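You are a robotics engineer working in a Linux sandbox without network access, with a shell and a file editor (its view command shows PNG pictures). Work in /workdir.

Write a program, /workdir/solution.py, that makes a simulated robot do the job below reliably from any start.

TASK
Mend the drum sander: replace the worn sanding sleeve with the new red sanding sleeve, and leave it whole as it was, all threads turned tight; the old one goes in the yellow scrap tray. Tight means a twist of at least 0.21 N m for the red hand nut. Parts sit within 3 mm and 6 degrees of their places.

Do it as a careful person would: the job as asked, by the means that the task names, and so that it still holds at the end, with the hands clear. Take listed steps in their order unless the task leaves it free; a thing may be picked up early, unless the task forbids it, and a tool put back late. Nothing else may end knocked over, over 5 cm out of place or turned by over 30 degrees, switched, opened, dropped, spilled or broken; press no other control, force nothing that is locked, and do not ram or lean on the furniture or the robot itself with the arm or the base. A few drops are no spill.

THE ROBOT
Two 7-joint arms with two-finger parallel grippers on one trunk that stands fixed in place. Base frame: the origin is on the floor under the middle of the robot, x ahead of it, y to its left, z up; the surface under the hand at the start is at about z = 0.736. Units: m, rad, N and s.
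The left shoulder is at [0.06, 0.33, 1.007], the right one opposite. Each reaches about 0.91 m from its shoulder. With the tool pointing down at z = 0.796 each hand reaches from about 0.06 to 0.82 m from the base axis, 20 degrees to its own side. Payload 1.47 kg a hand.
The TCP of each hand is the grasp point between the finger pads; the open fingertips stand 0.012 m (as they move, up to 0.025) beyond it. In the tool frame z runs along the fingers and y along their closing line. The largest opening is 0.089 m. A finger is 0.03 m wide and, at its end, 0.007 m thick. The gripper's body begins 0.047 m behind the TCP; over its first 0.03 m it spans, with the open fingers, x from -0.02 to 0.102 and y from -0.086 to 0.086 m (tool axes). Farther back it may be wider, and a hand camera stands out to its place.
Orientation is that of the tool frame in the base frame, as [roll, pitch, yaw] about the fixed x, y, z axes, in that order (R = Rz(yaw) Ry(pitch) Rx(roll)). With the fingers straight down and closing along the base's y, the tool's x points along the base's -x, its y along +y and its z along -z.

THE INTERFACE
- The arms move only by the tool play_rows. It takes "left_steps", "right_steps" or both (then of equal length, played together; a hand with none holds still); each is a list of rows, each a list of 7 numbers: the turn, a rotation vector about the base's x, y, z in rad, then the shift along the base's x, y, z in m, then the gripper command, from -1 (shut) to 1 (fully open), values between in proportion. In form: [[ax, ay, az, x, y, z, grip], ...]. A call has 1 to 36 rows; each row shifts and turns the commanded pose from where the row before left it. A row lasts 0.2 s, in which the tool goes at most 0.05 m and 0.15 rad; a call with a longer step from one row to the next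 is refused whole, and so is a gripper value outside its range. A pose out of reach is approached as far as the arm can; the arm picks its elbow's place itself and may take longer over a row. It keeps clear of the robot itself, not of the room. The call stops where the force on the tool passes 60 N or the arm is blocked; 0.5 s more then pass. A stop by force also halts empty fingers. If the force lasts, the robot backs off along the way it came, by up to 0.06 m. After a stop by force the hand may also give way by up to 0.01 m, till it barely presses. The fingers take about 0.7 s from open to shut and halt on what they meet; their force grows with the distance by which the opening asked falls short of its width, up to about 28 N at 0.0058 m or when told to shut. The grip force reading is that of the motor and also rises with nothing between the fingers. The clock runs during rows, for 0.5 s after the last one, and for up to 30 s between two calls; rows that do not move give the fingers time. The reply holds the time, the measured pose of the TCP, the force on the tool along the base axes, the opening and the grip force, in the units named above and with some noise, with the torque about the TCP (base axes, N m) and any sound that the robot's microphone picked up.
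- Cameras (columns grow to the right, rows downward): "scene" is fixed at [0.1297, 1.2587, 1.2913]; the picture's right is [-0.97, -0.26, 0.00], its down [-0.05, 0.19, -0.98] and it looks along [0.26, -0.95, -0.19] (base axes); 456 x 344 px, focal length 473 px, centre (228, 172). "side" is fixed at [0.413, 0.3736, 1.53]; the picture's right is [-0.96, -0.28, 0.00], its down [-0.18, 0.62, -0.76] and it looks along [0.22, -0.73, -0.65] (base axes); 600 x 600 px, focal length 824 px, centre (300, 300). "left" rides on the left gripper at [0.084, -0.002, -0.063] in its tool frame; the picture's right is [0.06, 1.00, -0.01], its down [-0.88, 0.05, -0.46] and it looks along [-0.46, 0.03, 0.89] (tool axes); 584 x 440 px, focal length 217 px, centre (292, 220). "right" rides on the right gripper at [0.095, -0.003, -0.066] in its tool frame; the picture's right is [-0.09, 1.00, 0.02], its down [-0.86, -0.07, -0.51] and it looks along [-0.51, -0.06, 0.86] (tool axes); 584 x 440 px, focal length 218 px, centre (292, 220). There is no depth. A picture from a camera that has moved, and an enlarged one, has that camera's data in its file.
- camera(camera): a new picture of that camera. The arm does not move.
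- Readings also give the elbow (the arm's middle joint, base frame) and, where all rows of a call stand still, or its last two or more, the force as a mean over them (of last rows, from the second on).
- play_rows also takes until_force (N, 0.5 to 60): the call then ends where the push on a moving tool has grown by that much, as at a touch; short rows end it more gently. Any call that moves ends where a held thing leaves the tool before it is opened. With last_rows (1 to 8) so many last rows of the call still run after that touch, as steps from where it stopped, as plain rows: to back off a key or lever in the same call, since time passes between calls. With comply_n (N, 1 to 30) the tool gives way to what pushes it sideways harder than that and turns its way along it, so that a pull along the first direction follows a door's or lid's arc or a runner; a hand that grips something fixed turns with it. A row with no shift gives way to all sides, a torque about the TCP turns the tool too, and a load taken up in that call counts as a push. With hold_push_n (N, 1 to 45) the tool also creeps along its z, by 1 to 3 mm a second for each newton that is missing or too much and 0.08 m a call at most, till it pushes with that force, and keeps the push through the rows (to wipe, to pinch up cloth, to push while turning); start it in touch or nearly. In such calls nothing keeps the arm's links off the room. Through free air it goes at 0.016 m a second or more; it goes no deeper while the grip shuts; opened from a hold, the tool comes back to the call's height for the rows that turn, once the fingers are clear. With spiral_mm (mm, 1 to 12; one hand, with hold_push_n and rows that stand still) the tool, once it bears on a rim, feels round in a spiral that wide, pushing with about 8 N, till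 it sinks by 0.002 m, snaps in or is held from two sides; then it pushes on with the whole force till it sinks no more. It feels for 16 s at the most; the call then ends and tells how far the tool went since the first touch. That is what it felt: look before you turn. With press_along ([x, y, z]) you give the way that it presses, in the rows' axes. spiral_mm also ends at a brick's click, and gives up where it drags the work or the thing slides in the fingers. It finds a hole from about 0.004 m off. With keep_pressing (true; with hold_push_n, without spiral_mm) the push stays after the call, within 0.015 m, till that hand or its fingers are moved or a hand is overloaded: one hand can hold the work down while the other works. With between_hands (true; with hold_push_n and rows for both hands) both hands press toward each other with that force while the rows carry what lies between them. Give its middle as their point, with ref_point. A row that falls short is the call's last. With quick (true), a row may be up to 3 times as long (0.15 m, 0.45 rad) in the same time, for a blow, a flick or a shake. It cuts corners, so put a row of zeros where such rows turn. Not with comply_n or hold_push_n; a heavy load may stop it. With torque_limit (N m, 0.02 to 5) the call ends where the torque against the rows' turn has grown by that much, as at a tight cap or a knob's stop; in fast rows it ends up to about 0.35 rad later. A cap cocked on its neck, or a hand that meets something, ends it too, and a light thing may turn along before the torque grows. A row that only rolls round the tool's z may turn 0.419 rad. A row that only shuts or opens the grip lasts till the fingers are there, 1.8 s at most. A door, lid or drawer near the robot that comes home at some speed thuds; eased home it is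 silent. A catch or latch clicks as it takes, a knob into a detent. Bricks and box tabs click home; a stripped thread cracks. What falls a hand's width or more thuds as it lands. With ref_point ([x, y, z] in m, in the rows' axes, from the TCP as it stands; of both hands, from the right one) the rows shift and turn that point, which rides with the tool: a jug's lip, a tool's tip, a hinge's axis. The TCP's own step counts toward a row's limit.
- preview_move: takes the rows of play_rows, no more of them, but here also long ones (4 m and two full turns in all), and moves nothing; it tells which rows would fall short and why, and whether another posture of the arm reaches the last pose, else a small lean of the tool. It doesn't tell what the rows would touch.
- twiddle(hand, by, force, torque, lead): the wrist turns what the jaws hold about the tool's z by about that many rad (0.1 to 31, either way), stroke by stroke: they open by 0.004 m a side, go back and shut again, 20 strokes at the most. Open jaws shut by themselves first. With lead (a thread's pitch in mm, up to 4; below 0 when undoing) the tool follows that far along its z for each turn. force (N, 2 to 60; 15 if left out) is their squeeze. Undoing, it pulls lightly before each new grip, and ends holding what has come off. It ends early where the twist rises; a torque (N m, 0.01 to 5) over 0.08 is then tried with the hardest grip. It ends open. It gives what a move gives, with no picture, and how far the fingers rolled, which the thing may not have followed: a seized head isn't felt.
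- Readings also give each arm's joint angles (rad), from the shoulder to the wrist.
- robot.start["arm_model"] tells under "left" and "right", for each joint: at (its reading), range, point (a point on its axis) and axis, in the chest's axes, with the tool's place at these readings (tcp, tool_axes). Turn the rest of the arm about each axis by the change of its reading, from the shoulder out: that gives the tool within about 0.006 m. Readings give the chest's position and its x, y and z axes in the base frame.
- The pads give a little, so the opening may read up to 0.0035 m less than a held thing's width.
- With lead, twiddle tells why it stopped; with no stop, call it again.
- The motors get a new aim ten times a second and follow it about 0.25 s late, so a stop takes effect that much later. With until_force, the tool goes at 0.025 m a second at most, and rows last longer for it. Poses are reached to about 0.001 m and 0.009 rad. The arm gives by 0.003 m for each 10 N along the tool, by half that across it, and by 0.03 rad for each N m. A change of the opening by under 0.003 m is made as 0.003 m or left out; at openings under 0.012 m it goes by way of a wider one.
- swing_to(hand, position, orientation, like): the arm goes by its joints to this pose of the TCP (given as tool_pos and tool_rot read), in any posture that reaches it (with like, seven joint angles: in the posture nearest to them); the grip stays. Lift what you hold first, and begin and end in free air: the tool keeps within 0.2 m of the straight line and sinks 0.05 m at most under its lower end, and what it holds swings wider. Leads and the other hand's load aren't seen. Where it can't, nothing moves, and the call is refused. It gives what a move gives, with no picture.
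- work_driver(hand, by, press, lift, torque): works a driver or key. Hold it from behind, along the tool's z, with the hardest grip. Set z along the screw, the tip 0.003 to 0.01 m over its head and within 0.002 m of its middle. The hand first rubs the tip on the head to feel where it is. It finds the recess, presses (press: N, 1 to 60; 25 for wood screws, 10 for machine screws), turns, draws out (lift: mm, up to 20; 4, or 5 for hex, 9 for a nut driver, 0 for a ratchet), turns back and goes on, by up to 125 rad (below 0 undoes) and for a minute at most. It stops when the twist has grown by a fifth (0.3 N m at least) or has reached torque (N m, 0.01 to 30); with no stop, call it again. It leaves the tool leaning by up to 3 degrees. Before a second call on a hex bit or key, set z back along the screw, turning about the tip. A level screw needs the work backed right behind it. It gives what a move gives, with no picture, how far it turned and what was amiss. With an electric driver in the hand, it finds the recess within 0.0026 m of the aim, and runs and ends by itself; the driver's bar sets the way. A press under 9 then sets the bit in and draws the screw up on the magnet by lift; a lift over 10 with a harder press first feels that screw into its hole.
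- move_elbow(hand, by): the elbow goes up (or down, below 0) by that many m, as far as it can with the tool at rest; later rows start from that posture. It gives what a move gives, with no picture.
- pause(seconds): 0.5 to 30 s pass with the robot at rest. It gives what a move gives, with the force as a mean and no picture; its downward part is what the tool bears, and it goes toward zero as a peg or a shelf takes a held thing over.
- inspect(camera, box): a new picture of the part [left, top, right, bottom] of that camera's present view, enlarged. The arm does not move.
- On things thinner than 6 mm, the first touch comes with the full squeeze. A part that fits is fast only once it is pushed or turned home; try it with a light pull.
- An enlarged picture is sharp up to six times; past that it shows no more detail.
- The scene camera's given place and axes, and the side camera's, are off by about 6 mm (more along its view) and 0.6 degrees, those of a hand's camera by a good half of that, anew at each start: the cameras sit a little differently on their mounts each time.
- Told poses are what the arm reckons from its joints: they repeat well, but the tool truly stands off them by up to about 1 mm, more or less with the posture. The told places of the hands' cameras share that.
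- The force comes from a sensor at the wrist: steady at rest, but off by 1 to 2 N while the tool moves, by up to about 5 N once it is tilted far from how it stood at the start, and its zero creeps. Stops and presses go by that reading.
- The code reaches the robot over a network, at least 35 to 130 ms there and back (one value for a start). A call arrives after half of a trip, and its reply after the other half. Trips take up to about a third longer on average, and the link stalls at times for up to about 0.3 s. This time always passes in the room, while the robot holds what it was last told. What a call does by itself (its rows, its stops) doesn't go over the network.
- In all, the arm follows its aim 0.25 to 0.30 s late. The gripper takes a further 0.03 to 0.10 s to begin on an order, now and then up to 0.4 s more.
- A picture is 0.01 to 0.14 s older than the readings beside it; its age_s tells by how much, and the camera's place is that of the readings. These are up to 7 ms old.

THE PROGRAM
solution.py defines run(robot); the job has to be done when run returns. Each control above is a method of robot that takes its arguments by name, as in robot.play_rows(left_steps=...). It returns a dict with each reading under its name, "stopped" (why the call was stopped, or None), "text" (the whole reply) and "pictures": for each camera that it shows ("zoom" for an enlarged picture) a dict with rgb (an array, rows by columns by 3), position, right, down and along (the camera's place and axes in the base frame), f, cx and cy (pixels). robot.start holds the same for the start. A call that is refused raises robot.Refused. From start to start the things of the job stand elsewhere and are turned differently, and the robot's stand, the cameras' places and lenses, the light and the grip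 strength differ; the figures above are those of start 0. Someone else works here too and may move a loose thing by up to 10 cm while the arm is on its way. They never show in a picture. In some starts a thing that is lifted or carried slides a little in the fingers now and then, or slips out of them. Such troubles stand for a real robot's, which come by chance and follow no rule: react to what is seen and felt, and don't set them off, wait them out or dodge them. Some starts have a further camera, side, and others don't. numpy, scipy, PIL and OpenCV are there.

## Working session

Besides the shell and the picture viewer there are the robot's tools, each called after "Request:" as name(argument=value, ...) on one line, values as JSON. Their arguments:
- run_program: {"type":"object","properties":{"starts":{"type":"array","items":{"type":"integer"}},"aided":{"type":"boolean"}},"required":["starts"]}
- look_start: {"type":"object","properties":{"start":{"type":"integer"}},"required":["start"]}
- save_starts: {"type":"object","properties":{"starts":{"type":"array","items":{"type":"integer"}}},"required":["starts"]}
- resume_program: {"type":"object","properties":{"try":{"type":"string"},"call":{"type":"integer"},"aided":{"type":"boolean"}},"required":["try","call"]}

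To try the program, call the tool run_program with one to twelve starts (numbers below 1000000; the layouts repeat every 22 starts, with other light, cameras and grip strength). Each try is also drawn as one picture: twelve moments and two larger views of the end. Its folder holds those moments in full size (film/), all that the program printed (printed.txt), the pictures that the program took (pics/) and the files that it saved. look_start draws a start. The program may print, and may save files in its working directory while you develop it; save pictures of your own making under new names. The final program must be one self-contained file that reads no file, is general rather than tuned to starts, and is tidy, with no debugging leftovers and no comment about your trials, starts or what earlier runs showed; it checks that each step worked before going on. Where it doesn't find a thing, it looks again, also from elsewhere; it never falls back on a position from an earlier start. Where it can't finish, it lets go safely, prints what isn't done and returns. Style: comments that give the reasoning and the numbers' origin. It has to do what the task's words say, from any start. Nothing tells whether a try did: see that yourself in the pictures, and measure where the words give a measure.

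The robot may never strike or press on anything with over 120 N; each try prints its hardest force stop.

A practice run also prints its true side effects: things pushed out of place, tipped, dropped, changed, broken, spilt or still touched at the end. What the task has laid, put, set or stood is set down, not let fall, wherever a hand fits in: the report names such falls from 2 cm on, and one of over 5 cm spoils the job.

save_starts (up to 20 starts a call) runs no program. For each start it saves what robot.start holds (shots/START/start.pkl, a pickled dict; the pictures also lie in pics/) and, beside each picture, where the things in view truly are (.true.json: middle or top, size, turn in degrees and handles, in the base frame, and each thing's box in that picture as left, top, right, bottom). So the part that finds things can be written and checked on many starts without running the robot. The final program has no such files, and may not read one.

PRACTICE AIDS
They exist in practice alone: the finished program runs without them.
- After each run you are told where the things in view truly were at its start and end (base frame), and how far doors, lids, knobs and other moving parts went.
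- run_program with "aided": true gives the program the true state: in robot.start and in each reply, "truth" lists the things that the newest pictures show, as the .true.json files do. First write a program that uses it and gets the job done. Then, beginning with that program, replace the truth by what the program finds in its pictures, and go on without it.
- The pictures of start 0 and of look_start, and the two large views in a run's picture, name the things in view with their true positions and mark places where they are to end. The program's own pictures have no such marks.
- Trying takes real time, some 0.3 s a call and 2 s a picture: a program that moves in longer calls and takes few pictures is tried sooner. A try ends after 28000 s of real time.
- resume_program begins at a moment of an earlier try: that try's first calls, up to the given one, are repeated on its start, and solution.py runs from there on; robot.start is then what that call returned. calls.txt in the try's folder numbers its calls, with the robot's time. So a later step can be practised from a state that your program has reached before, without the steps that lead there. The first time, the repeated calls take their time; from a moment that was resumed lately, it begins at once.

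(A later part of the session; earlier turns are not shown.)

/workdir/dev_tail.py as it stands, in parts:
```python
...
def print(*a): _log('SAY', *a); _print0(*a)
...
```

View /workdir/pics/m185.png

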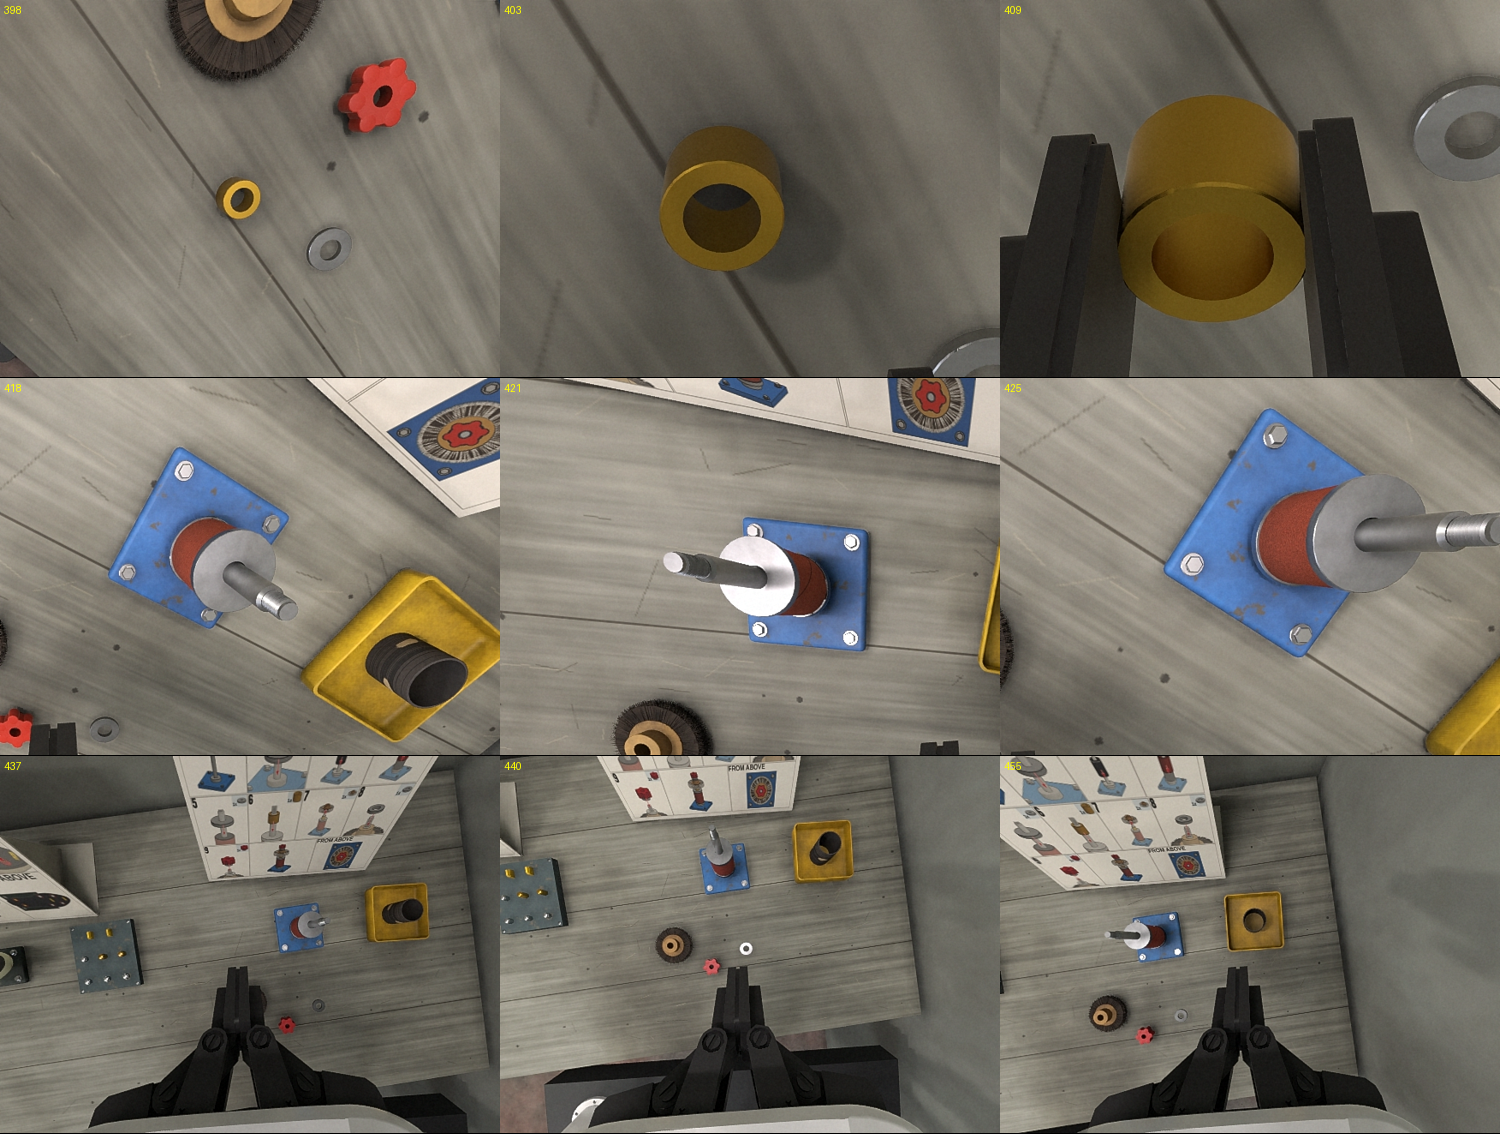

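```bash
cd /workdir && python3 - <<'E'
import os
pics=sorted(f for f in os.listdir('runs/041_start185/pics') if f.endswith('png') and not f.startswith('000'))
L=open('runs/041_start185/calls.txt').read().split('\n')
idx=[i for i,l in enumerate(L) if l.endswith(('inspect','camera'))]
a=idx[pics.index('409_zoom.png')]; b=idx[pics.index('418_zoom.png')]
print('; '.join(L[a:b+1])); print(L[idx[pics.index('440_right.png')]])
E
cat > solution.py <<'E'
def run(robot):
    for k in range(5):
        for c in ("scene", "side", "right", "left"):
            try: r = robot.camera(camera=c)
            except robot.Refused: continue
            t = [(t["centre"], t.get("tilt")) for t in r.get("truth", []) if t["name"] == "brass spacer"]
            if t or c == "scene": print(k, c, r.get("time"), t)
        robot.pause(seconds=0.5 + k)
E
```

```text
363 650.7 s inspect; 364 652.8 s play_rows; 365 653.9 s play_rows; 366 655.8 s swing_to; 367 657.2 s play_rows; 368 658.3 s play_rows; 369 659.7 s play_rows; 370 661.1 s swing_to; 371 662.1 s play_rows; 372 662.2 s inspect
393 691.5 s camera
```

Request:
resume_program(try="041_start185", call=366, aided=true)

```text
start 185: the program ran to its end; ended at 673 s after 25 calls; force stops 0; side effects: none; picture: runs/042_start185/film.png
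truly, at the start (base frame, m): steel flange middle [0.686, -0.038, 0.765], turned -85.0 degrees; steel flange middle [0.686, -0.038, 0.83], turned -85.0 degrees; small brush wheel middle [0.686, -0.038, 0.869], turned -85.0 degrees; thick washer middle [0.686, -0.038, 0.888], turned -85.0 degrees; red sanding sleeve middle [0.581, -0.183, 0.768], turned 136.0 degrees; red hand nut middle [0.686, -0.038, 0.904], turned 33.0 degrees; worn sanding sleeve middle [0.686, -0.038, 0.797], turned -85.0 degrees; yellow scrap tray top [0.707, -0.283, 0.744], turned -90.0 degrees
truly, at the end (base frame, m): steel flange middle [0.686, -0.039, 0.765], turned -85.0 degrees; steel flange middle [0.686, -0.038, 0.83], turned -95.0 degrees; small brush wheel middle [0.5, 0.101, 0.757], turned -66.0 degrees; thick washer middle [0.481, -0.08, 0.743], turned -78.0 degrees; red sanding sleeve middle [0.686, -0.039, 0.797], turned 141.0 degrees; red hand nut middle [0.442, 0.008, 0.751], turned 35.0 degrees; worn sanding sleeve middle [0.708, -0.283, 0.773], turned -106.0 degrees; yellow scrap tray top [0.707, -0.283, 0.744], turned -90.0 degrees; leaflet middle [0.913, -0.016, 0.867], turned -89.0 degrees; yellow scrap tray middle [0.707, -0.283, 0.756], turned -90.0 degrees
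0 scene None [([0.456, -0.022, 0.753], 90)]
0 side None [([0.437, -0.031, 0.753], 90)]
0 right None [([0.42, -0.038, 0.753], 90)]
0 left None [([0.402, -0.047, 0.753], 90)]
1 scene None [([0.181, -0.127, 0.418], 102)]
1 side None [([0.163, -0.128, 0.182], 97)]
1 right None [([0.127, -0.1, 0.082], 74)]
1 left None [([0.144, -0.093, 0.089], 92)]
2 scene None [([0.166, -0.097, 0.058], 90)]
3 scene None []
4 scene None []
```

```bash
cd /workdir && cp final_041.py solution.py && cmp solution.py runs/041_start185/solution.py && wc -l solution.py
```

```text
2174 solution.py
```

Request:
run_program(starts=[188,189,190,191,192,193,194,195,196,197,198])

```text
start 188: the program ran to its end; ended at 861 s after 485 calls; force stops 0; side effects: none; picture: runs/043_start188/film.png
truly, at the start (base frame, m): steel flange middle [0.667, -0.119, 0.767], turned -93.0 degrees; steel flange middle [0.667, -0.119, 0.834], turned -93.0 degrees; small brush wheel middle [0.667, -0.119, 0.875], turned -93.0 degrees; thick washer middle [0.667, -0.119, 0.895], turned -93.0 degrees; red sanding sleeve middle [0.616, -0.211, 0.77], turned -114.0 degrees; red hand nut middle [0.667, -0.119, 0.909], turned -93.0 degrees; worn sanding sleeve middle [0.667, -0.119, 0.8], turned -93.0 degrees; yellow scrap tray top [0.655, -0.413, 0.745], turned -98.0 degrees; water bottle middle [0.674, 0.104, 0.804], turned -136.0 degrees
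truly, at the end (base frame, m): steel flange middle [0.667, -0.119, 0.767], turned -93.0 degrees; steel flange middle [0.667, -0.119, 0.834], turned -90.0 degrees; small brush wheel middle [0.667, -0.118, 0.875], turned -93.0 degrees; thick washer middle [0.668, -0.118, 0.895], turned -93.0 degrees; red sanding sleeve middle [0.667, -0.119, 0.8], turned -107.0 degrees; red hand nut middle [0.667, -0.119, 0.909], turned 13.0 degrees; worn sanding sleeve middle [0.653, -0.416, 0.774], turned -118.0 degrees; yellow scrap tray top [0.655, -0.413, 0.745], turned -98.0 degrees; water bottle middle [0.674, 0.104, 0.804], turned -136.0 degrees
The new sleeve is on, the nut is tight and the old sleeve is in the tray.

start 189: the program ran to its end; ended at 869 s after 474 calls; force stops 0; side effects: none; picture: runs/043_start189/film.png
truly, at the start (base frame, m): steel flange middle [0.676, -0.189, 0.757], turned -88.0 degrees; steel flange middle [0.676, -0.189, 0.824], turned -88.0 degrees; brass spacer middle [0.676, -0.189, 0.837], turned -88.0 degrees; small brush wheel middle [0.676, -0.189, 0.864], turned -88.0 degrees; thick washer middle [0.676, -0.189, 0.883], turned -88.0 degrees; red sanding sleeve middle [0.577, -0.22, 0.76], turned 13.0 degrees; red hand nut middle [0.676, -0.189, 0.897], turned 16.0 degrees; worn sanding sleeve middle [0.676, -0.189, 0.79], turned -88.0 degrees; yellow scrap tray top [0.666, -0.472, 0.735], turned -88.0 degrees; small spray bottle middle [0.444, -0.4, 0.844], turned 118.0 degrees; wood stain tin middle [0.603, 0.038, 0.79], turned 32.0 degrees
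truly, at the end (base frame, m): steel flange middle [0.676, -0.189, 0.757], turned -94.0 degrees; steel flange middle [0.676, -0.189, 0.824], turned -92.0 degrees; brass spacer middle [0.676, -0.189, 0.837], turned -90.0 degrees; small brush wheel middle [0.675, -0.189, 0.864], turned -91.0 degrees; thick washer middle [0.676, -0.189, 0.883], turned -74.0 degrees; red sanding sleeve middle [0.675, -0.19, 0.79], turned 7.0 degrees; red hand nut middle [0.676, -0.189, 0.897], turned 176.0 degrees; worn sanding sleeve middle [0.667, -0.473, 0.764], turned -174.0 degrees; yellow scrap tray top [0.666, -0.472, 0.735], turned -88.0 degrees; wood stain tin middle [0.603, 0.038, 0.79], turned 32.0 degrees; small spray bottle middle [0.444, -0.4, 0.844], turned 118.0 degrees
The new sleeve is on, the nut is tight and the old sleeve is in the tray.

start 190: the program ran to its end; ended at 919 s after 534 calls; force stops 0; side effects: none; picture: runs/043_start190/film.png
truly, at the start (base frame, m): steel flange middle [0.696, -0.214, 0.755], turned -92.0 degrees; steel flange middle [0.696, -0.214, 0.818], turned -92.0 degrees; brass spacer middle [0.696, -0.214, 0.832], turned -92.0 degrees; small brush wheel middle [0.696, -0.214, 0.857], turned -92.0 degrees; thick washer middle [0.696, -0.214, 0.875], turned -92.0 degrees; red sanding sleeve middle [0.527, -0.221, 0.758], turned -113.0 degrees; red hand nut middle [0.696, -0.214, 0.89], turned -115.0 degrees; worn sanding sleeve middle [0.696, -0.214, 0.786], turned -92.0 degrees; yellow scrap tray top [0.691, -0.507, 0.735], turned -89.0 degrees
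truly, at the end (base frame, m): steel flange middle [0.696, -0.214, 0.755], turned -92.0 degrees; steel flange middle [0.696, -0.214, 0.818], turned -94.0 degrees; brass spacer middle [0.696, -0.214, 0.832], turned -98.0 degrees; small brush wheel middle [0.696, -0.214, 0.857], turned -92.0 degrees; thick washer middle [0.697, -0.214, 0.875], turned -94.0 degrees; red sanding sleeve middle [0.697, -0.214, 0.786], turned -131.0 degrees; red hand nut middle [0.696, -0.214, 0.888], turned 17.0 degrees; worn sanding sleeve middle [0.691, -0.507, 0.762], turned -117.0 degrees; yellow scrap tray top [0.691, -0.507, 0.735], turned -89.0 degrees
spacer: the fingers did not get it; trying again
The new sleeve is on, the nut is tight and the old sleeve is in the tray.

start 191: the program ran to its end; ended at 900 s after 502 calls; force stops 0; side effects: none; picture: runs/043_start191/film.png
truly, at the start (base frame, m): steel flange middle [0.663, -0.099, 0.764], turned -95.0 degrees; steel flange middle [0.663, -0.099, 0.829], turned -95.0 degrees; brass spacer middle [0.663, -0.099, 0.843], turned -95.0 degrees; small brush wheel middle [0.663, -0.099, 0.868], turned -95.0 degrees; thick washer middle [0.663, -0.099, 0.887], turned -95.0 degrees; red sanding sleeve middle [0.5, -0.224, 0.768], turned 75.0 degrees; red hand nut middle [0.663, -0.099, 0.901], turned -95.0 degrees; worn sanding sleeve middle [0.663, -0.099, 0.796], turned -95.0 degrees; yellow scrap tray top [0.642, -0.351, 0.743], turned -79.0 degrees; glue bottle middle [0.412, -0.424, 0.827], turned -23.0 degrees
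truly, at the end (base frame, m): steel flange middle [0.663, -0.099, 0.764], turned -96.0 degrees; steel flange middle [0.663, -0.099, 0.829], turned -95.0 degrees; brass spacer middle [0.663, -0.099, 0.843], turned -95.0 degrees; small brush wheel middle [0.663, -0.099, 0.868], turned -95.0 degrees; thick washer middle [0.663, -0.099, 0.887], turned -95.0 degrees; red sanding sleeve middle [0.663, -0.099, 0.796], turned 82.0 degrees; red hand nut middle [0.663, -0.099, 0.901], turned -144.0 degrees; worn sanding sleeve middle [0.643, -0.353, 0.772], turned -133.0 degrees; yellow scrap tray top [0.642, -0.351, 0.743], turned -79.0 degrees; glue bottle middle [0.412, -0.424, 0.827], turned -23.0 degrees
The new sleeve is on, the nut is tight and the old sleeve is in the tray.

start 192: the program ran to its end; ended at 880 s after 488 calls; force stops 0; side effects: none; picture: runs/043_start192/film.png
truly, at the start (base frame, m): steel flange middle [0.657, -0.172, 0.762], turned -93.0 degrees; steel flange middle [0.657, -0.172, 0.828], turned -93.0 degrees; small brush wheel middle [0.657, -0.172, 0.869], turned -93.0 degrees; thick washer middle [0.657, -0.172, 0.888], turned -93.0 degrees; red sanding sleeve middle [0.582, -0.078, 0.765], turned -33.0 degrees; red hand nut middle [0.657, -0.172, 0.902], turned -93.0 degrees; worn sanding sleeve middle [0.657, -0.172, 0.795], turned -93.0 degrees; yellow scrap tray top [0.658, -0.425, 0.74], turned -90.0 degrees; glue bottle middle [0.467, -0.377, 0.824], turned 84.0 degrees; water bottle middle [0.504, -0.24, 0.799], turned 77.0 degrees
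truly, at the end (base frame, m): steel flange middle [0.658, -0.172, 0.762], turned -93.0 degrees; steel flange middle [0.657, -0.171, 0.828], turned -92.0 degrees; small brush wheel middle [0.657, -0.172, 0.869], turned -92.0 degrees; thick washer middle [0.658, -0.171, 0.888], turned -92.0 degrees; red sanding sleeve middle [0.658, -0.172, 0.795], turned -28.0 degrees; red hand nut middle [0.657, -0.172, 0.902], turned -152.0 degrees; worn sanding sleeve middle [0.658, -0.425, 0.769], turned 168.0 degrees; yellow scrap tray top [0.658, -0.425, 0.74], turned -90.0 degrees; water bottle middle [0.504, -0.24, 0.799], turned 77.0 degrees; glue bottle middle [0.467, -0.377, 0.824], turned 84.0 degrees; leaflet middle [0.86, -0.152, 0.862], turned -95.0 degrees
The new sleeve is on, the nut is tight and the old sleeve is in the tray.

start 193: the program ran to its end; ended at 860 s after 503 calls; force stops 0; side effects: none; picture: runs/043_start193/film.png
truly, at the start (base frame, m): steel flange middle [0.645, -0.027, 0.772], turned -91.0 degrees; steel flange middle [0.645, -0.027, 0.835], turned -91.0 degrees; small brush wheel middle [0.645, -0.027, 0.874], turned -91.0 degrees; thick washer middle [0.645, -0.027, 0.892], turned -91.0 degrees; red sanding sleeve middle [0.65, 0.084, 0.775], turned 5.0 degrees; red hand nut middle [0.645, -0.027, 0.905], turned -91.0 degrees; worn sanding sleeve middle [0.645, -0.027, 0.803], turned -91.0 degrees; yellow scrap tray top [0.614, -0.294, 0.752], turned -100.0 degrees; glue bottle middle [0.618, 0.22, 0.835], turned -121.0 degrees
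truly, at the end (base frame, m): steel flange middle [0.645, -0.027, 0.772], turned -91.0 degrees; steel flange middle [0.645, -0.027, 0.835], turned -87.0 degrees; small brush wheel middle [0.645, -0.027, 0.874], turned -91.0 degrees; thick washer middle [0.645, -0.027, 0.892], turned -86.0 degrees; red sanding sleeve middle [0.645, -0.027, 0.803], turned 30.0 degrees; red hand nut middle [0.645, -0.027, 0.905], turned 179.0 degrees; worn sanding sleeve middle [0.615, -0.294, 0.779], turned -115.0 degrees; yellow scrap tray top [0.614, -0.294, 0.752], turned -100.0 degrees; glue bottle middle [0.618, 0.22, 0.835], turned -121.0 degrees; leaflet middle [0.843, 0.069, 0.887], turned -97.0 degrees
flange: it missed the spindle's end; trying again
The new sleeve is on, the nut is tight and the old sleeve is in the tray.

start 194: the program ran to its end; ended at 858 s after 504 calls; force stops 0; side effects: none; picture: runs/043_start194/film.png
truly, at the start (base frame, m): steel flange middle [0.671, -0.109, 0.774], turned -91.0 degrees; steel flange middle [0.671, -0.109, 0.842], turned -91.0 degrees; small brush wheel middle [0.671, -0.109, 0.882], turned -91.0 degrees; thick washer middle [0.671, -0.109, 0.901], turned -91.0 degrees; red sanding sleeve middle [0.637, -0.204, 0.778], turned 83.0 degrees; red hand nut middle [0.671, -0.109, 0.916], turned 76.0 degrees; worn sanding sleeve middle [0.671, -0.109, 0.808], turned -91.0 degrees; yellow scrap tray top [0.582, -0.347, 0.753], turned -86.0 degrees; wood stain tin middle [0.584, 0.065, 0.808], turned -75.0 degrees
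truly, at the end (base frame, m): steel flange middle [0.671, -0.109, 0.774], turned -89.0 degrees; steel flange middle [0.671, -0.109, 0.842], turned -81.0 degrees; small brush wheel middle [0.671, -0.109, 0.882], turned -110.0 degrees; thick washer middle [0.672, -0.108, 0.901], turned -87.0 degrees; red sanding sleeve middle [0.671, -0.109, 0.808], turned 90.0 degrees; red hand nut middle [0.671, -0.109, 0.916], turned -147.0 degrees; worn sanding sleeve middle [0.583, -0.348, 0.782], turned -112.0 degrees; yellow scrap tray top [0.585, -0.347, 0.753], turned -86.0 degrees; wood stain tin middle [0.584, 0.065, 0.808], turned -75.0 degrees; yellow scrap tray middle [0.585, -0.347, 0.763], turned -86.0 degrees
The new sleeve is on, the nut is tight and the old sleeve is in the tray.

start 195: the program ran to its end; ended at 819 s after 466 calls; force stops 0; side effects: none; picture: runs/043_start195/film.png
truly, at the start (base frame, m): steel flange middle [0.673, -0.138, 0.769], turned -93.0 degrees; steel flange middle [0.673, -0.138, 0.832], turned -93.0 degrees; small brush wheel middle [0.673, -0.138, 0.87], turned -93.0 degrees; thick washer middle [0.673, -0.138, 0.888], turned -93.0 degrees; red sanding sleeve middle [0.697, -0.247, 0.772], turned 168.0 degrees; red hand nut middle [0.673, -0.138, 0.903], turned 73.0 degrees; worn sanding sleeve middle [0.673, -0.138, 0.8], turned -93.0 degrees; yellow scrap tray top [0.634, -0.402, 0.749], turned -85.0 degrees
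truly, at the end (base frame, m): steel flange middle [0.673, -0.137, 0.769], turned -93.0 degrees; steel flange middle [0.674, -0.138, 0.832], turned -92.0 degrees; small brush wheel middle [0.673, -0.138, 0.87], turned -92.0 degrees; thick washer middle [0.674, -0.137, 0.888], turned -91.0 degrees; red sanding sleeve middle [0.674, -0.137, 0.8], turned 163.0 degrees; red hand nut middle [0.673, -0.138, 0.901], turned -113.0 degrees; worn sanding sleeve middle [0.635, -0.403, 0.776], turned -118.0 degrees; yellow scrap tray top [0.634, -0.402, 0.749], turned -85.0 degrees
The new sleeve is on, the nut is tight and the old sleeve is in the tray.

start 196: the program ran to its end; ended at 811 s after 472 calls; force stops 0; side effects: none; picture: runs/043_start196/film.png
truly, at the start (base frame, m): steel flange middle [0.692, -0.29, 0.766], turned -104.0 degrees; steel flange middle [0.692, -0.29, 0.831], turned -104.0 degrees; small brush wheel middle [0.692, -0.29, 0.869], turned -104.0 degrees; thick washer middle [0.692, -0.29, 0.888], turned -104.0 degrees; red sanding sleeve middle [0.54, -0.275, 0.77], turned -131.0 degrees; red hand nut middle [0.692, -0.29, 0.901], turned -104.0 degrees; worn sanding sleeve middle [0.692, -0.29, 0.798], turned -104.0 degrees; yellow scrap tray top [0.593, -0.489, 0.745], turned -100.0 degrees; yellow scrap tray middle [0.593, -0.489, 0.756], turned -100.0 degrees
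truly, at the end (base frame, m): steel flange middle [0.692, -0.289, 0.766], turned -103.0 degrees; rubber drum middle [0.692, -0.289, 0.798], turned -103.0 degrees; steel flange middle [0.694, -0.107, 0.745], turned 109.0 degrees; brass spacer middle [0.451, 0.022, 0.751], turned -81.0 degrees; small brush wheel middle [0.57, 0.011, 0.758], turned -59.0 degrees; thick washer middle [0.52, -0.178, 0.744], turned -15.0 degrees; red sanding sleeve middle [0.692, -0.289, 0.798], turned -134.0 degrees; red hand nut middle [0.492, -0.063, 0.752], turned 32.0 degrees; worn sanding sleeve middle [0.593, -0.491, 0.773], turned -124.0 degrees; yellow scrap tray top [0.593, -0.489, 0.745], turned -100.0 degrees; glue bottle middle [0.635, -0.108, 0.829], turned 148.0 degrees
flange: it slipped out of the fingers; trying again
flange: there is no free way for the hand; trying again
flange: there is no free way for the hand; trying again
flange: there is no free way for the hand; trying again
flange: there is no free way for the hand; trying again
flange: there is no free way for the hand; trying again
flange: there is no free way for the hand; trying again
flange: there is no free way for the hand; trying again
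flange: there is no free way for the hand; trying again
flange: there is no free way for the hand; trying again
flange: there is no free way for the hand; trying again
flange: there is no free way for the hand; trying again
flange: there is no free way for the hand; trying again
flange: there is no free way for the hand; trying again
flange: there is no free way for the hand; trying again
Stopped: the flange could not be moved.
Not done: put on the flange, put on the spacer, put on the brush wheel, put on the washer, screw on the hand nut.

start 197: the program ran to its end; ended at 869 s after 490 calls; force stops 0; side effects: none; picture: runs/043_start197/film.png
truly, at the start (base frame, m): steel flange middle [0.692, -0.178, 0.756], turned -97.0 degrees; steel flange middle [0.692, -0.178, 0.821], turned -97.0 degrees; brass spacer middle [0.692, -0.178, 0.834], turned -97.0 degrees; small brush wheel middle [0.692, -0.178, 0.86], turned -97.0 degrees; thick washer middle [0.692, -0.178, 0.878], turned -97.0 degrees; red sanding sleeve middle [0.667, -0.26, 0.759], turned -11.0 degrees; red hand nut middle [0.692, -0.178, 0.892], turned -97.0 degrees; worn sanding sleeve middle [0.692, -0.178, 0.788], turned -97.0 degrees; yellow scrap tray top [0.629, -0.448, 0.735], turned -91.0 degrees; water bottle middle [0.477, -0.285, 0.794], turned 146.0 degrees
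truly, at the end (base frame, m): steel flange middle [0.692, -0.178, 0.756], turned -97.0 degrees; steel flange middle [0.692, -0.177, 0.821], turned -97.0 degrees; brass spacer middle [0.693, -0.177, 0.834], turned -96.0 degrees; small brush wheel middle [0.692, -0.177, 0.86], turned -96.0 degrees; thick washer middle [0.693, -0.177, 0.878], turned -96.0 degrees; red sanding sleeve middle [0.692, -0.178, 0.788], turned -48.0 degrees; red hand nut middle [0.692, -0.178, 0.892], turned 168.0 degrees; worn sanding sleeve middle [0.63, -0.449, 0.763], turned -167.0 degrees; yellow scrap tray top [0.629, -0.448, 0.735], turned -91.0 degrees; water bottle middle [0.477, -0.285, 0.794], turned 146.0 degrees; wood stain tin middle [0.742, 0.048, 0.79], turned 157.0 degrees
The new sleeve is on, the nut is tight and the old sleeve is in the tray.

start 198: the program ran to its end; ended at 851 s after 472 calls; force stops 0; side effects: none; picture: runs/043_start198/film.png
truly, at the start (base frame, m): steel flange middle [0.677, -0.186, 0.762], turned -91.0 degrees; steel flange middle [0.677, -0.186, 0.829], turned -91.0 degrees; small brush wheel middle [0.677, -0.186, 0.87], turned -91.0 degrees; thick washer middle [0.677, -0.186, 0.889], turned -91.0 degrees; red sanding sleeve middle [0.508, -0.224, 0.766], turned -111.0 degrees; red hand nut middle [0.677, -0.186, 0.907], turned -129.0 degrees; worn sanding sleeve middle [0.677, -0.186, 0.795], turned -91.0 degrees; yellow scrap tray top [0.651, -0.459, 0.74], turned -93.0 degrees
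truly, at the end (base frame, m): steel flange middle [0.677, -0.186, 0.762], turned -91.0 degrees; steel flange middle [0.677, -0.186, 0.829], turned -91.0 degrees; small brush wheel middle [0.677, -0.186, 0.87], turned -91.0 degrees; thick washer middle [0.677, -0.186, 0.889], turned -91.0 degrees; red sanding sleeve middle [0.678, -0.186, 0.795], turned -111.0 degrees; red hand nut middle [0.677, -0.186, 0.903], turned 17.0 degrees; worn sanding sleeve middle [0.65, -0.459, 0.77], turned -117.0 degrees; yellow scrap tray top [0.651, -0.459, 0.74], turned -93.0 degrees
The new sleeve is on, the nut is tight and the old sleeve is in the tray.
```

View /workdir/runs/043_start196/film.png

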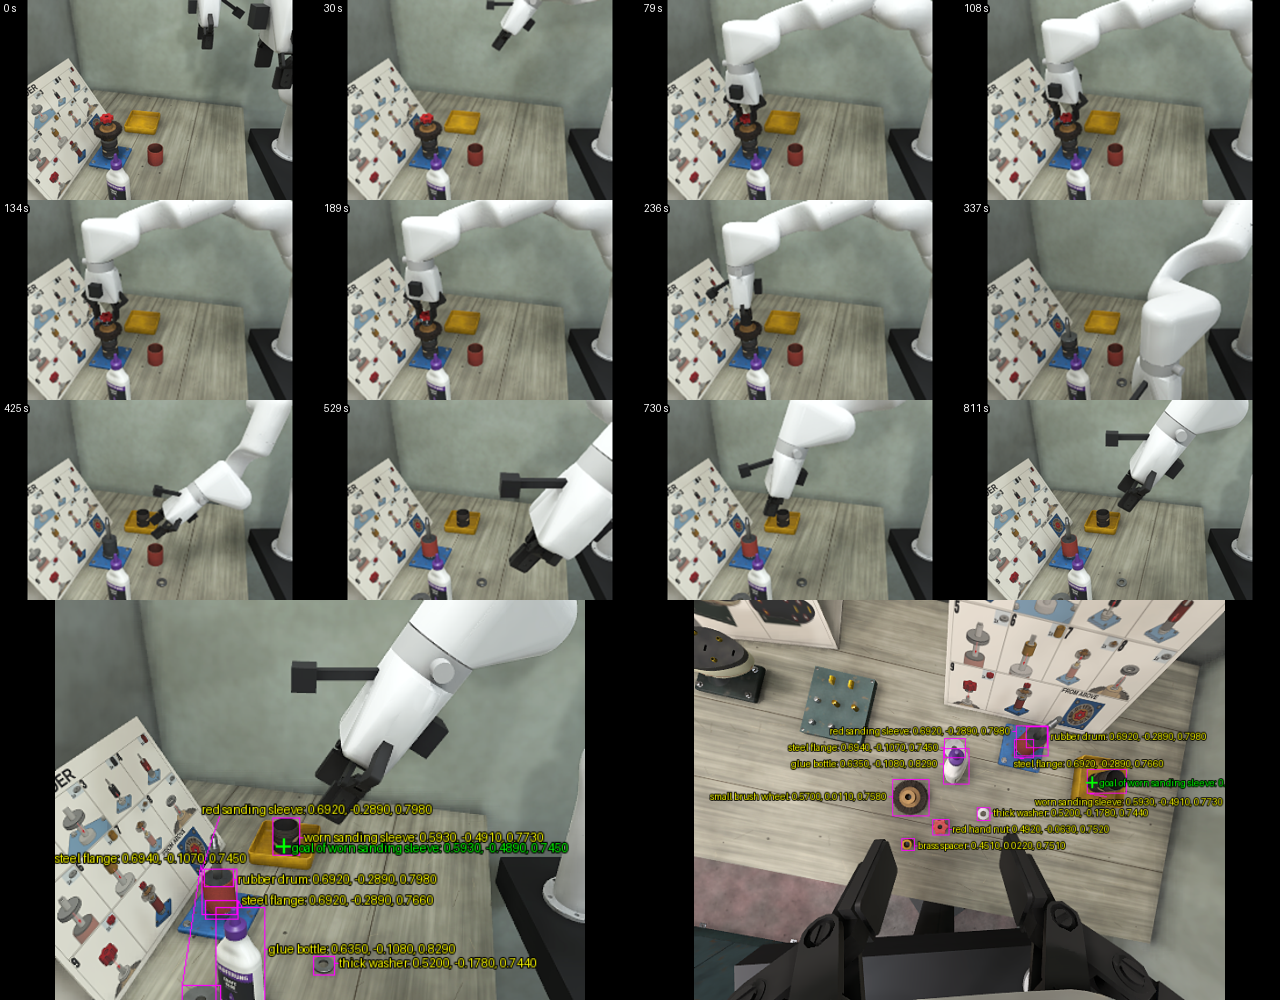

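```bash
cd /workdir; cmp solution.py runs/043_start198/solution.py && echo same; for k in "slipped" "did not get" "missed the" "not where"; do echo "$k: $(cat runs/04[13]_*/printed.txt | grep -c "$k") in $(grep -l "$k" runs/04[13]_*/printed.txt | wc -l) tries"; done; sed -n 1,93p src/f_plan.py
```

```text
same
slipped: 5 in 4 tries
did not get: 4 in 4 tries
missed the: 1 in 1 tries
not where: 1 in 1 tries
# ------------------------------------------------------------ keeping clear

class Planner:
    """Picks postures and ways that keep hand and arm clear of everything.

    Things that are not in the bench's map are passed in as posts.
    """

    WANTED = 0.035  # more room than this earns nothing
    NEAREST = 0.22  # at a smaller x the hand would meet the robot's trunk

    def __init__(self, arm, camera, bench):
        self.arm, self.chain, self.camera, self.bench = arm, arm.chain, camera, bench

    def _hand_balls(self, opening, load):
        """Balls (x, y, z, radius; tool frame) round fingers, palm, camera and load."""
        half = opening / 2
        balls = [(0, 0, -0.16, 0.05), (0, 0, -0.205, 0.05), (0, 0, -0.25, 0.055),
                 (-0.045, 0, -0.11, 0.03), (0.055, 0, -0.105, 0.018),
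                 (*(self.camera.place + [0.006, 0, -0.01]), 0.03)]
        for side in (1, -1):
            balls += [(x, side * (half + 0.005), z, 0.011)
                      for x in (-0.008, 0.008) for z in (0.012, -0.008)]
            balls += [(0, side * (half + 0.018), -0.035, 0.018), (0, side * 0.025, -0.078, 0.03),
                      (0, side * (half + 0.022), -0.06, 0.02), (0, side * 0.015, -0.115, 0.042)]
        if load:
            rim = [load.radius * np.r_[np.cos(angle), np.sin(angle)]
                   for angle in np.arange(0, 360, 36) * DEG]
            balls += [(*self.arm.tool.to_own(load.pose.to_base([x, y, z])), 0.003)
                      for x, y in rim + [(0, 0)] for z in (0, load.height)]
        return np.array(balls)

    def room(self, postures, opening, posts, load=None):
        """The least free room round hand and forearm in each posture."""
        tools, points, axes = self.chain.unfold(postures)
        hand = self._hand_balls(opening, load)
        # The elbow's housing stands out 0.125 m along its axis.
        links = [points[:, 3] + across * axes[:, 3] for across in (-0.065, 0.065)]
        links += [points[:, 5] - back * axes[:, 4] + across * axes[:, 5]
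                  for back in (0, 0.08, 0.16) for across in (-0.03, 0.03)]
        links += [points[:, 5] - 0.25 * axes[:, 4] + across * axes[:, 3]
                  for across in (-0.05, 0.05)]
        middles = np.concatenate([tools.pos[:, None] + hand[:, :3] @ np.swapaxes(tools.rot, 1, 2),
                                  np.stack(links, axis=1)], axis=1)
        radii = np.r_[hand[:, 3], [0.06] * len(links)]
        room = self.bench.distance(middles)
        for post in posts:
            beyond = np.maximum(middles[..., 2] - post.top, post.foot - middles[..., 2]).clip(0)
            near = beyond < radii + self.WANTED
            beside = (length(middles[near, :2] - [post.x, post.y]) - post.radius).clip(0)
            room[near] = np.minimum(room[near], np.hypot(beside, beyond[near]))
        # Only the fingers are meant to come down to the table.
        floor = middles[..., 2] - self.bench.table + np.where(radii > 0.012, 0.015, np.inf)
        room = np.minimum(room, floor) - radii
        # Where the fingers have to be tight, the rest should still keep clear.
        return room.min(axis=1) + (room[:, radii > 0.012].min(axis=1) - 0.004).clip(None, 0)

    def _slide(self, postures, starts, shifts):
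        """The postures along straight shifts of the tool, and which ways are sound."""
        trail, sound = [postures], True
        for share in np.linspace(0, 1, 9)[1:]:
            postures, fine = self.chain.follow(postures, starts.shifted(share * shifts))
            sound = sound & fine
            trail.append(postures)
        return np.array(trail), sound

    def rate(self, tools, lift, opening, posts):
        """How well each tool pose (columns) can be reached from lift above it
        in several postures (rows): the room left, so under 0 is bad, and the
        posture to have up there."""
        tools, merits, tops = stacked(tools), [], []
        solutions = [self.chain.solve(tools, swing) for swing in (0.0, 0.7, -0.7, 1.4, -1.4)]
        present = np.tile(self.arm.joints, (len(tools.pos), 1))
        solutions.append(self.chain.follow(present, tools, rounds=25))
        for postures, solved in solutions:
            trail, sound = self._slide(postures, tools, lift * UP)
            room = np.min([self.room(step, opening, posts) for step in trail[::4]], axis=0)
            # Much joint motion over so short a way means a singular posture,
            # and a twisted upper arm or forearm is awkward to come out of.
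            unrest = abs(np.diff(trail, axis=0)).sum(axis=0).max(axis=1)
            awkward = (3 * (unrest - 0.5).clip(0) + 0.8 * abs(postures[:, 2])
                       + 1.5 * (abs(trail[-1, :, 4]) - 0.5).clip(0))
            sound &= solved & (spare_reach(tools.shifted(lift * UP)) > 0.004)
            sound &= tools.pos[:, 0] > self.NEAREST
            merits.append(np.where(sound, np.minimum(room, self.WANTED) - 0.005 * awkward, -1.0))
            tops.append(trail[-1])
        return np.array(merits), np.array(tops)

    def merits(self, *case):
        return self.rate(*case)[0].max(axis=0)

    @staticmethod
    def _raised(tool, height, inward):
```

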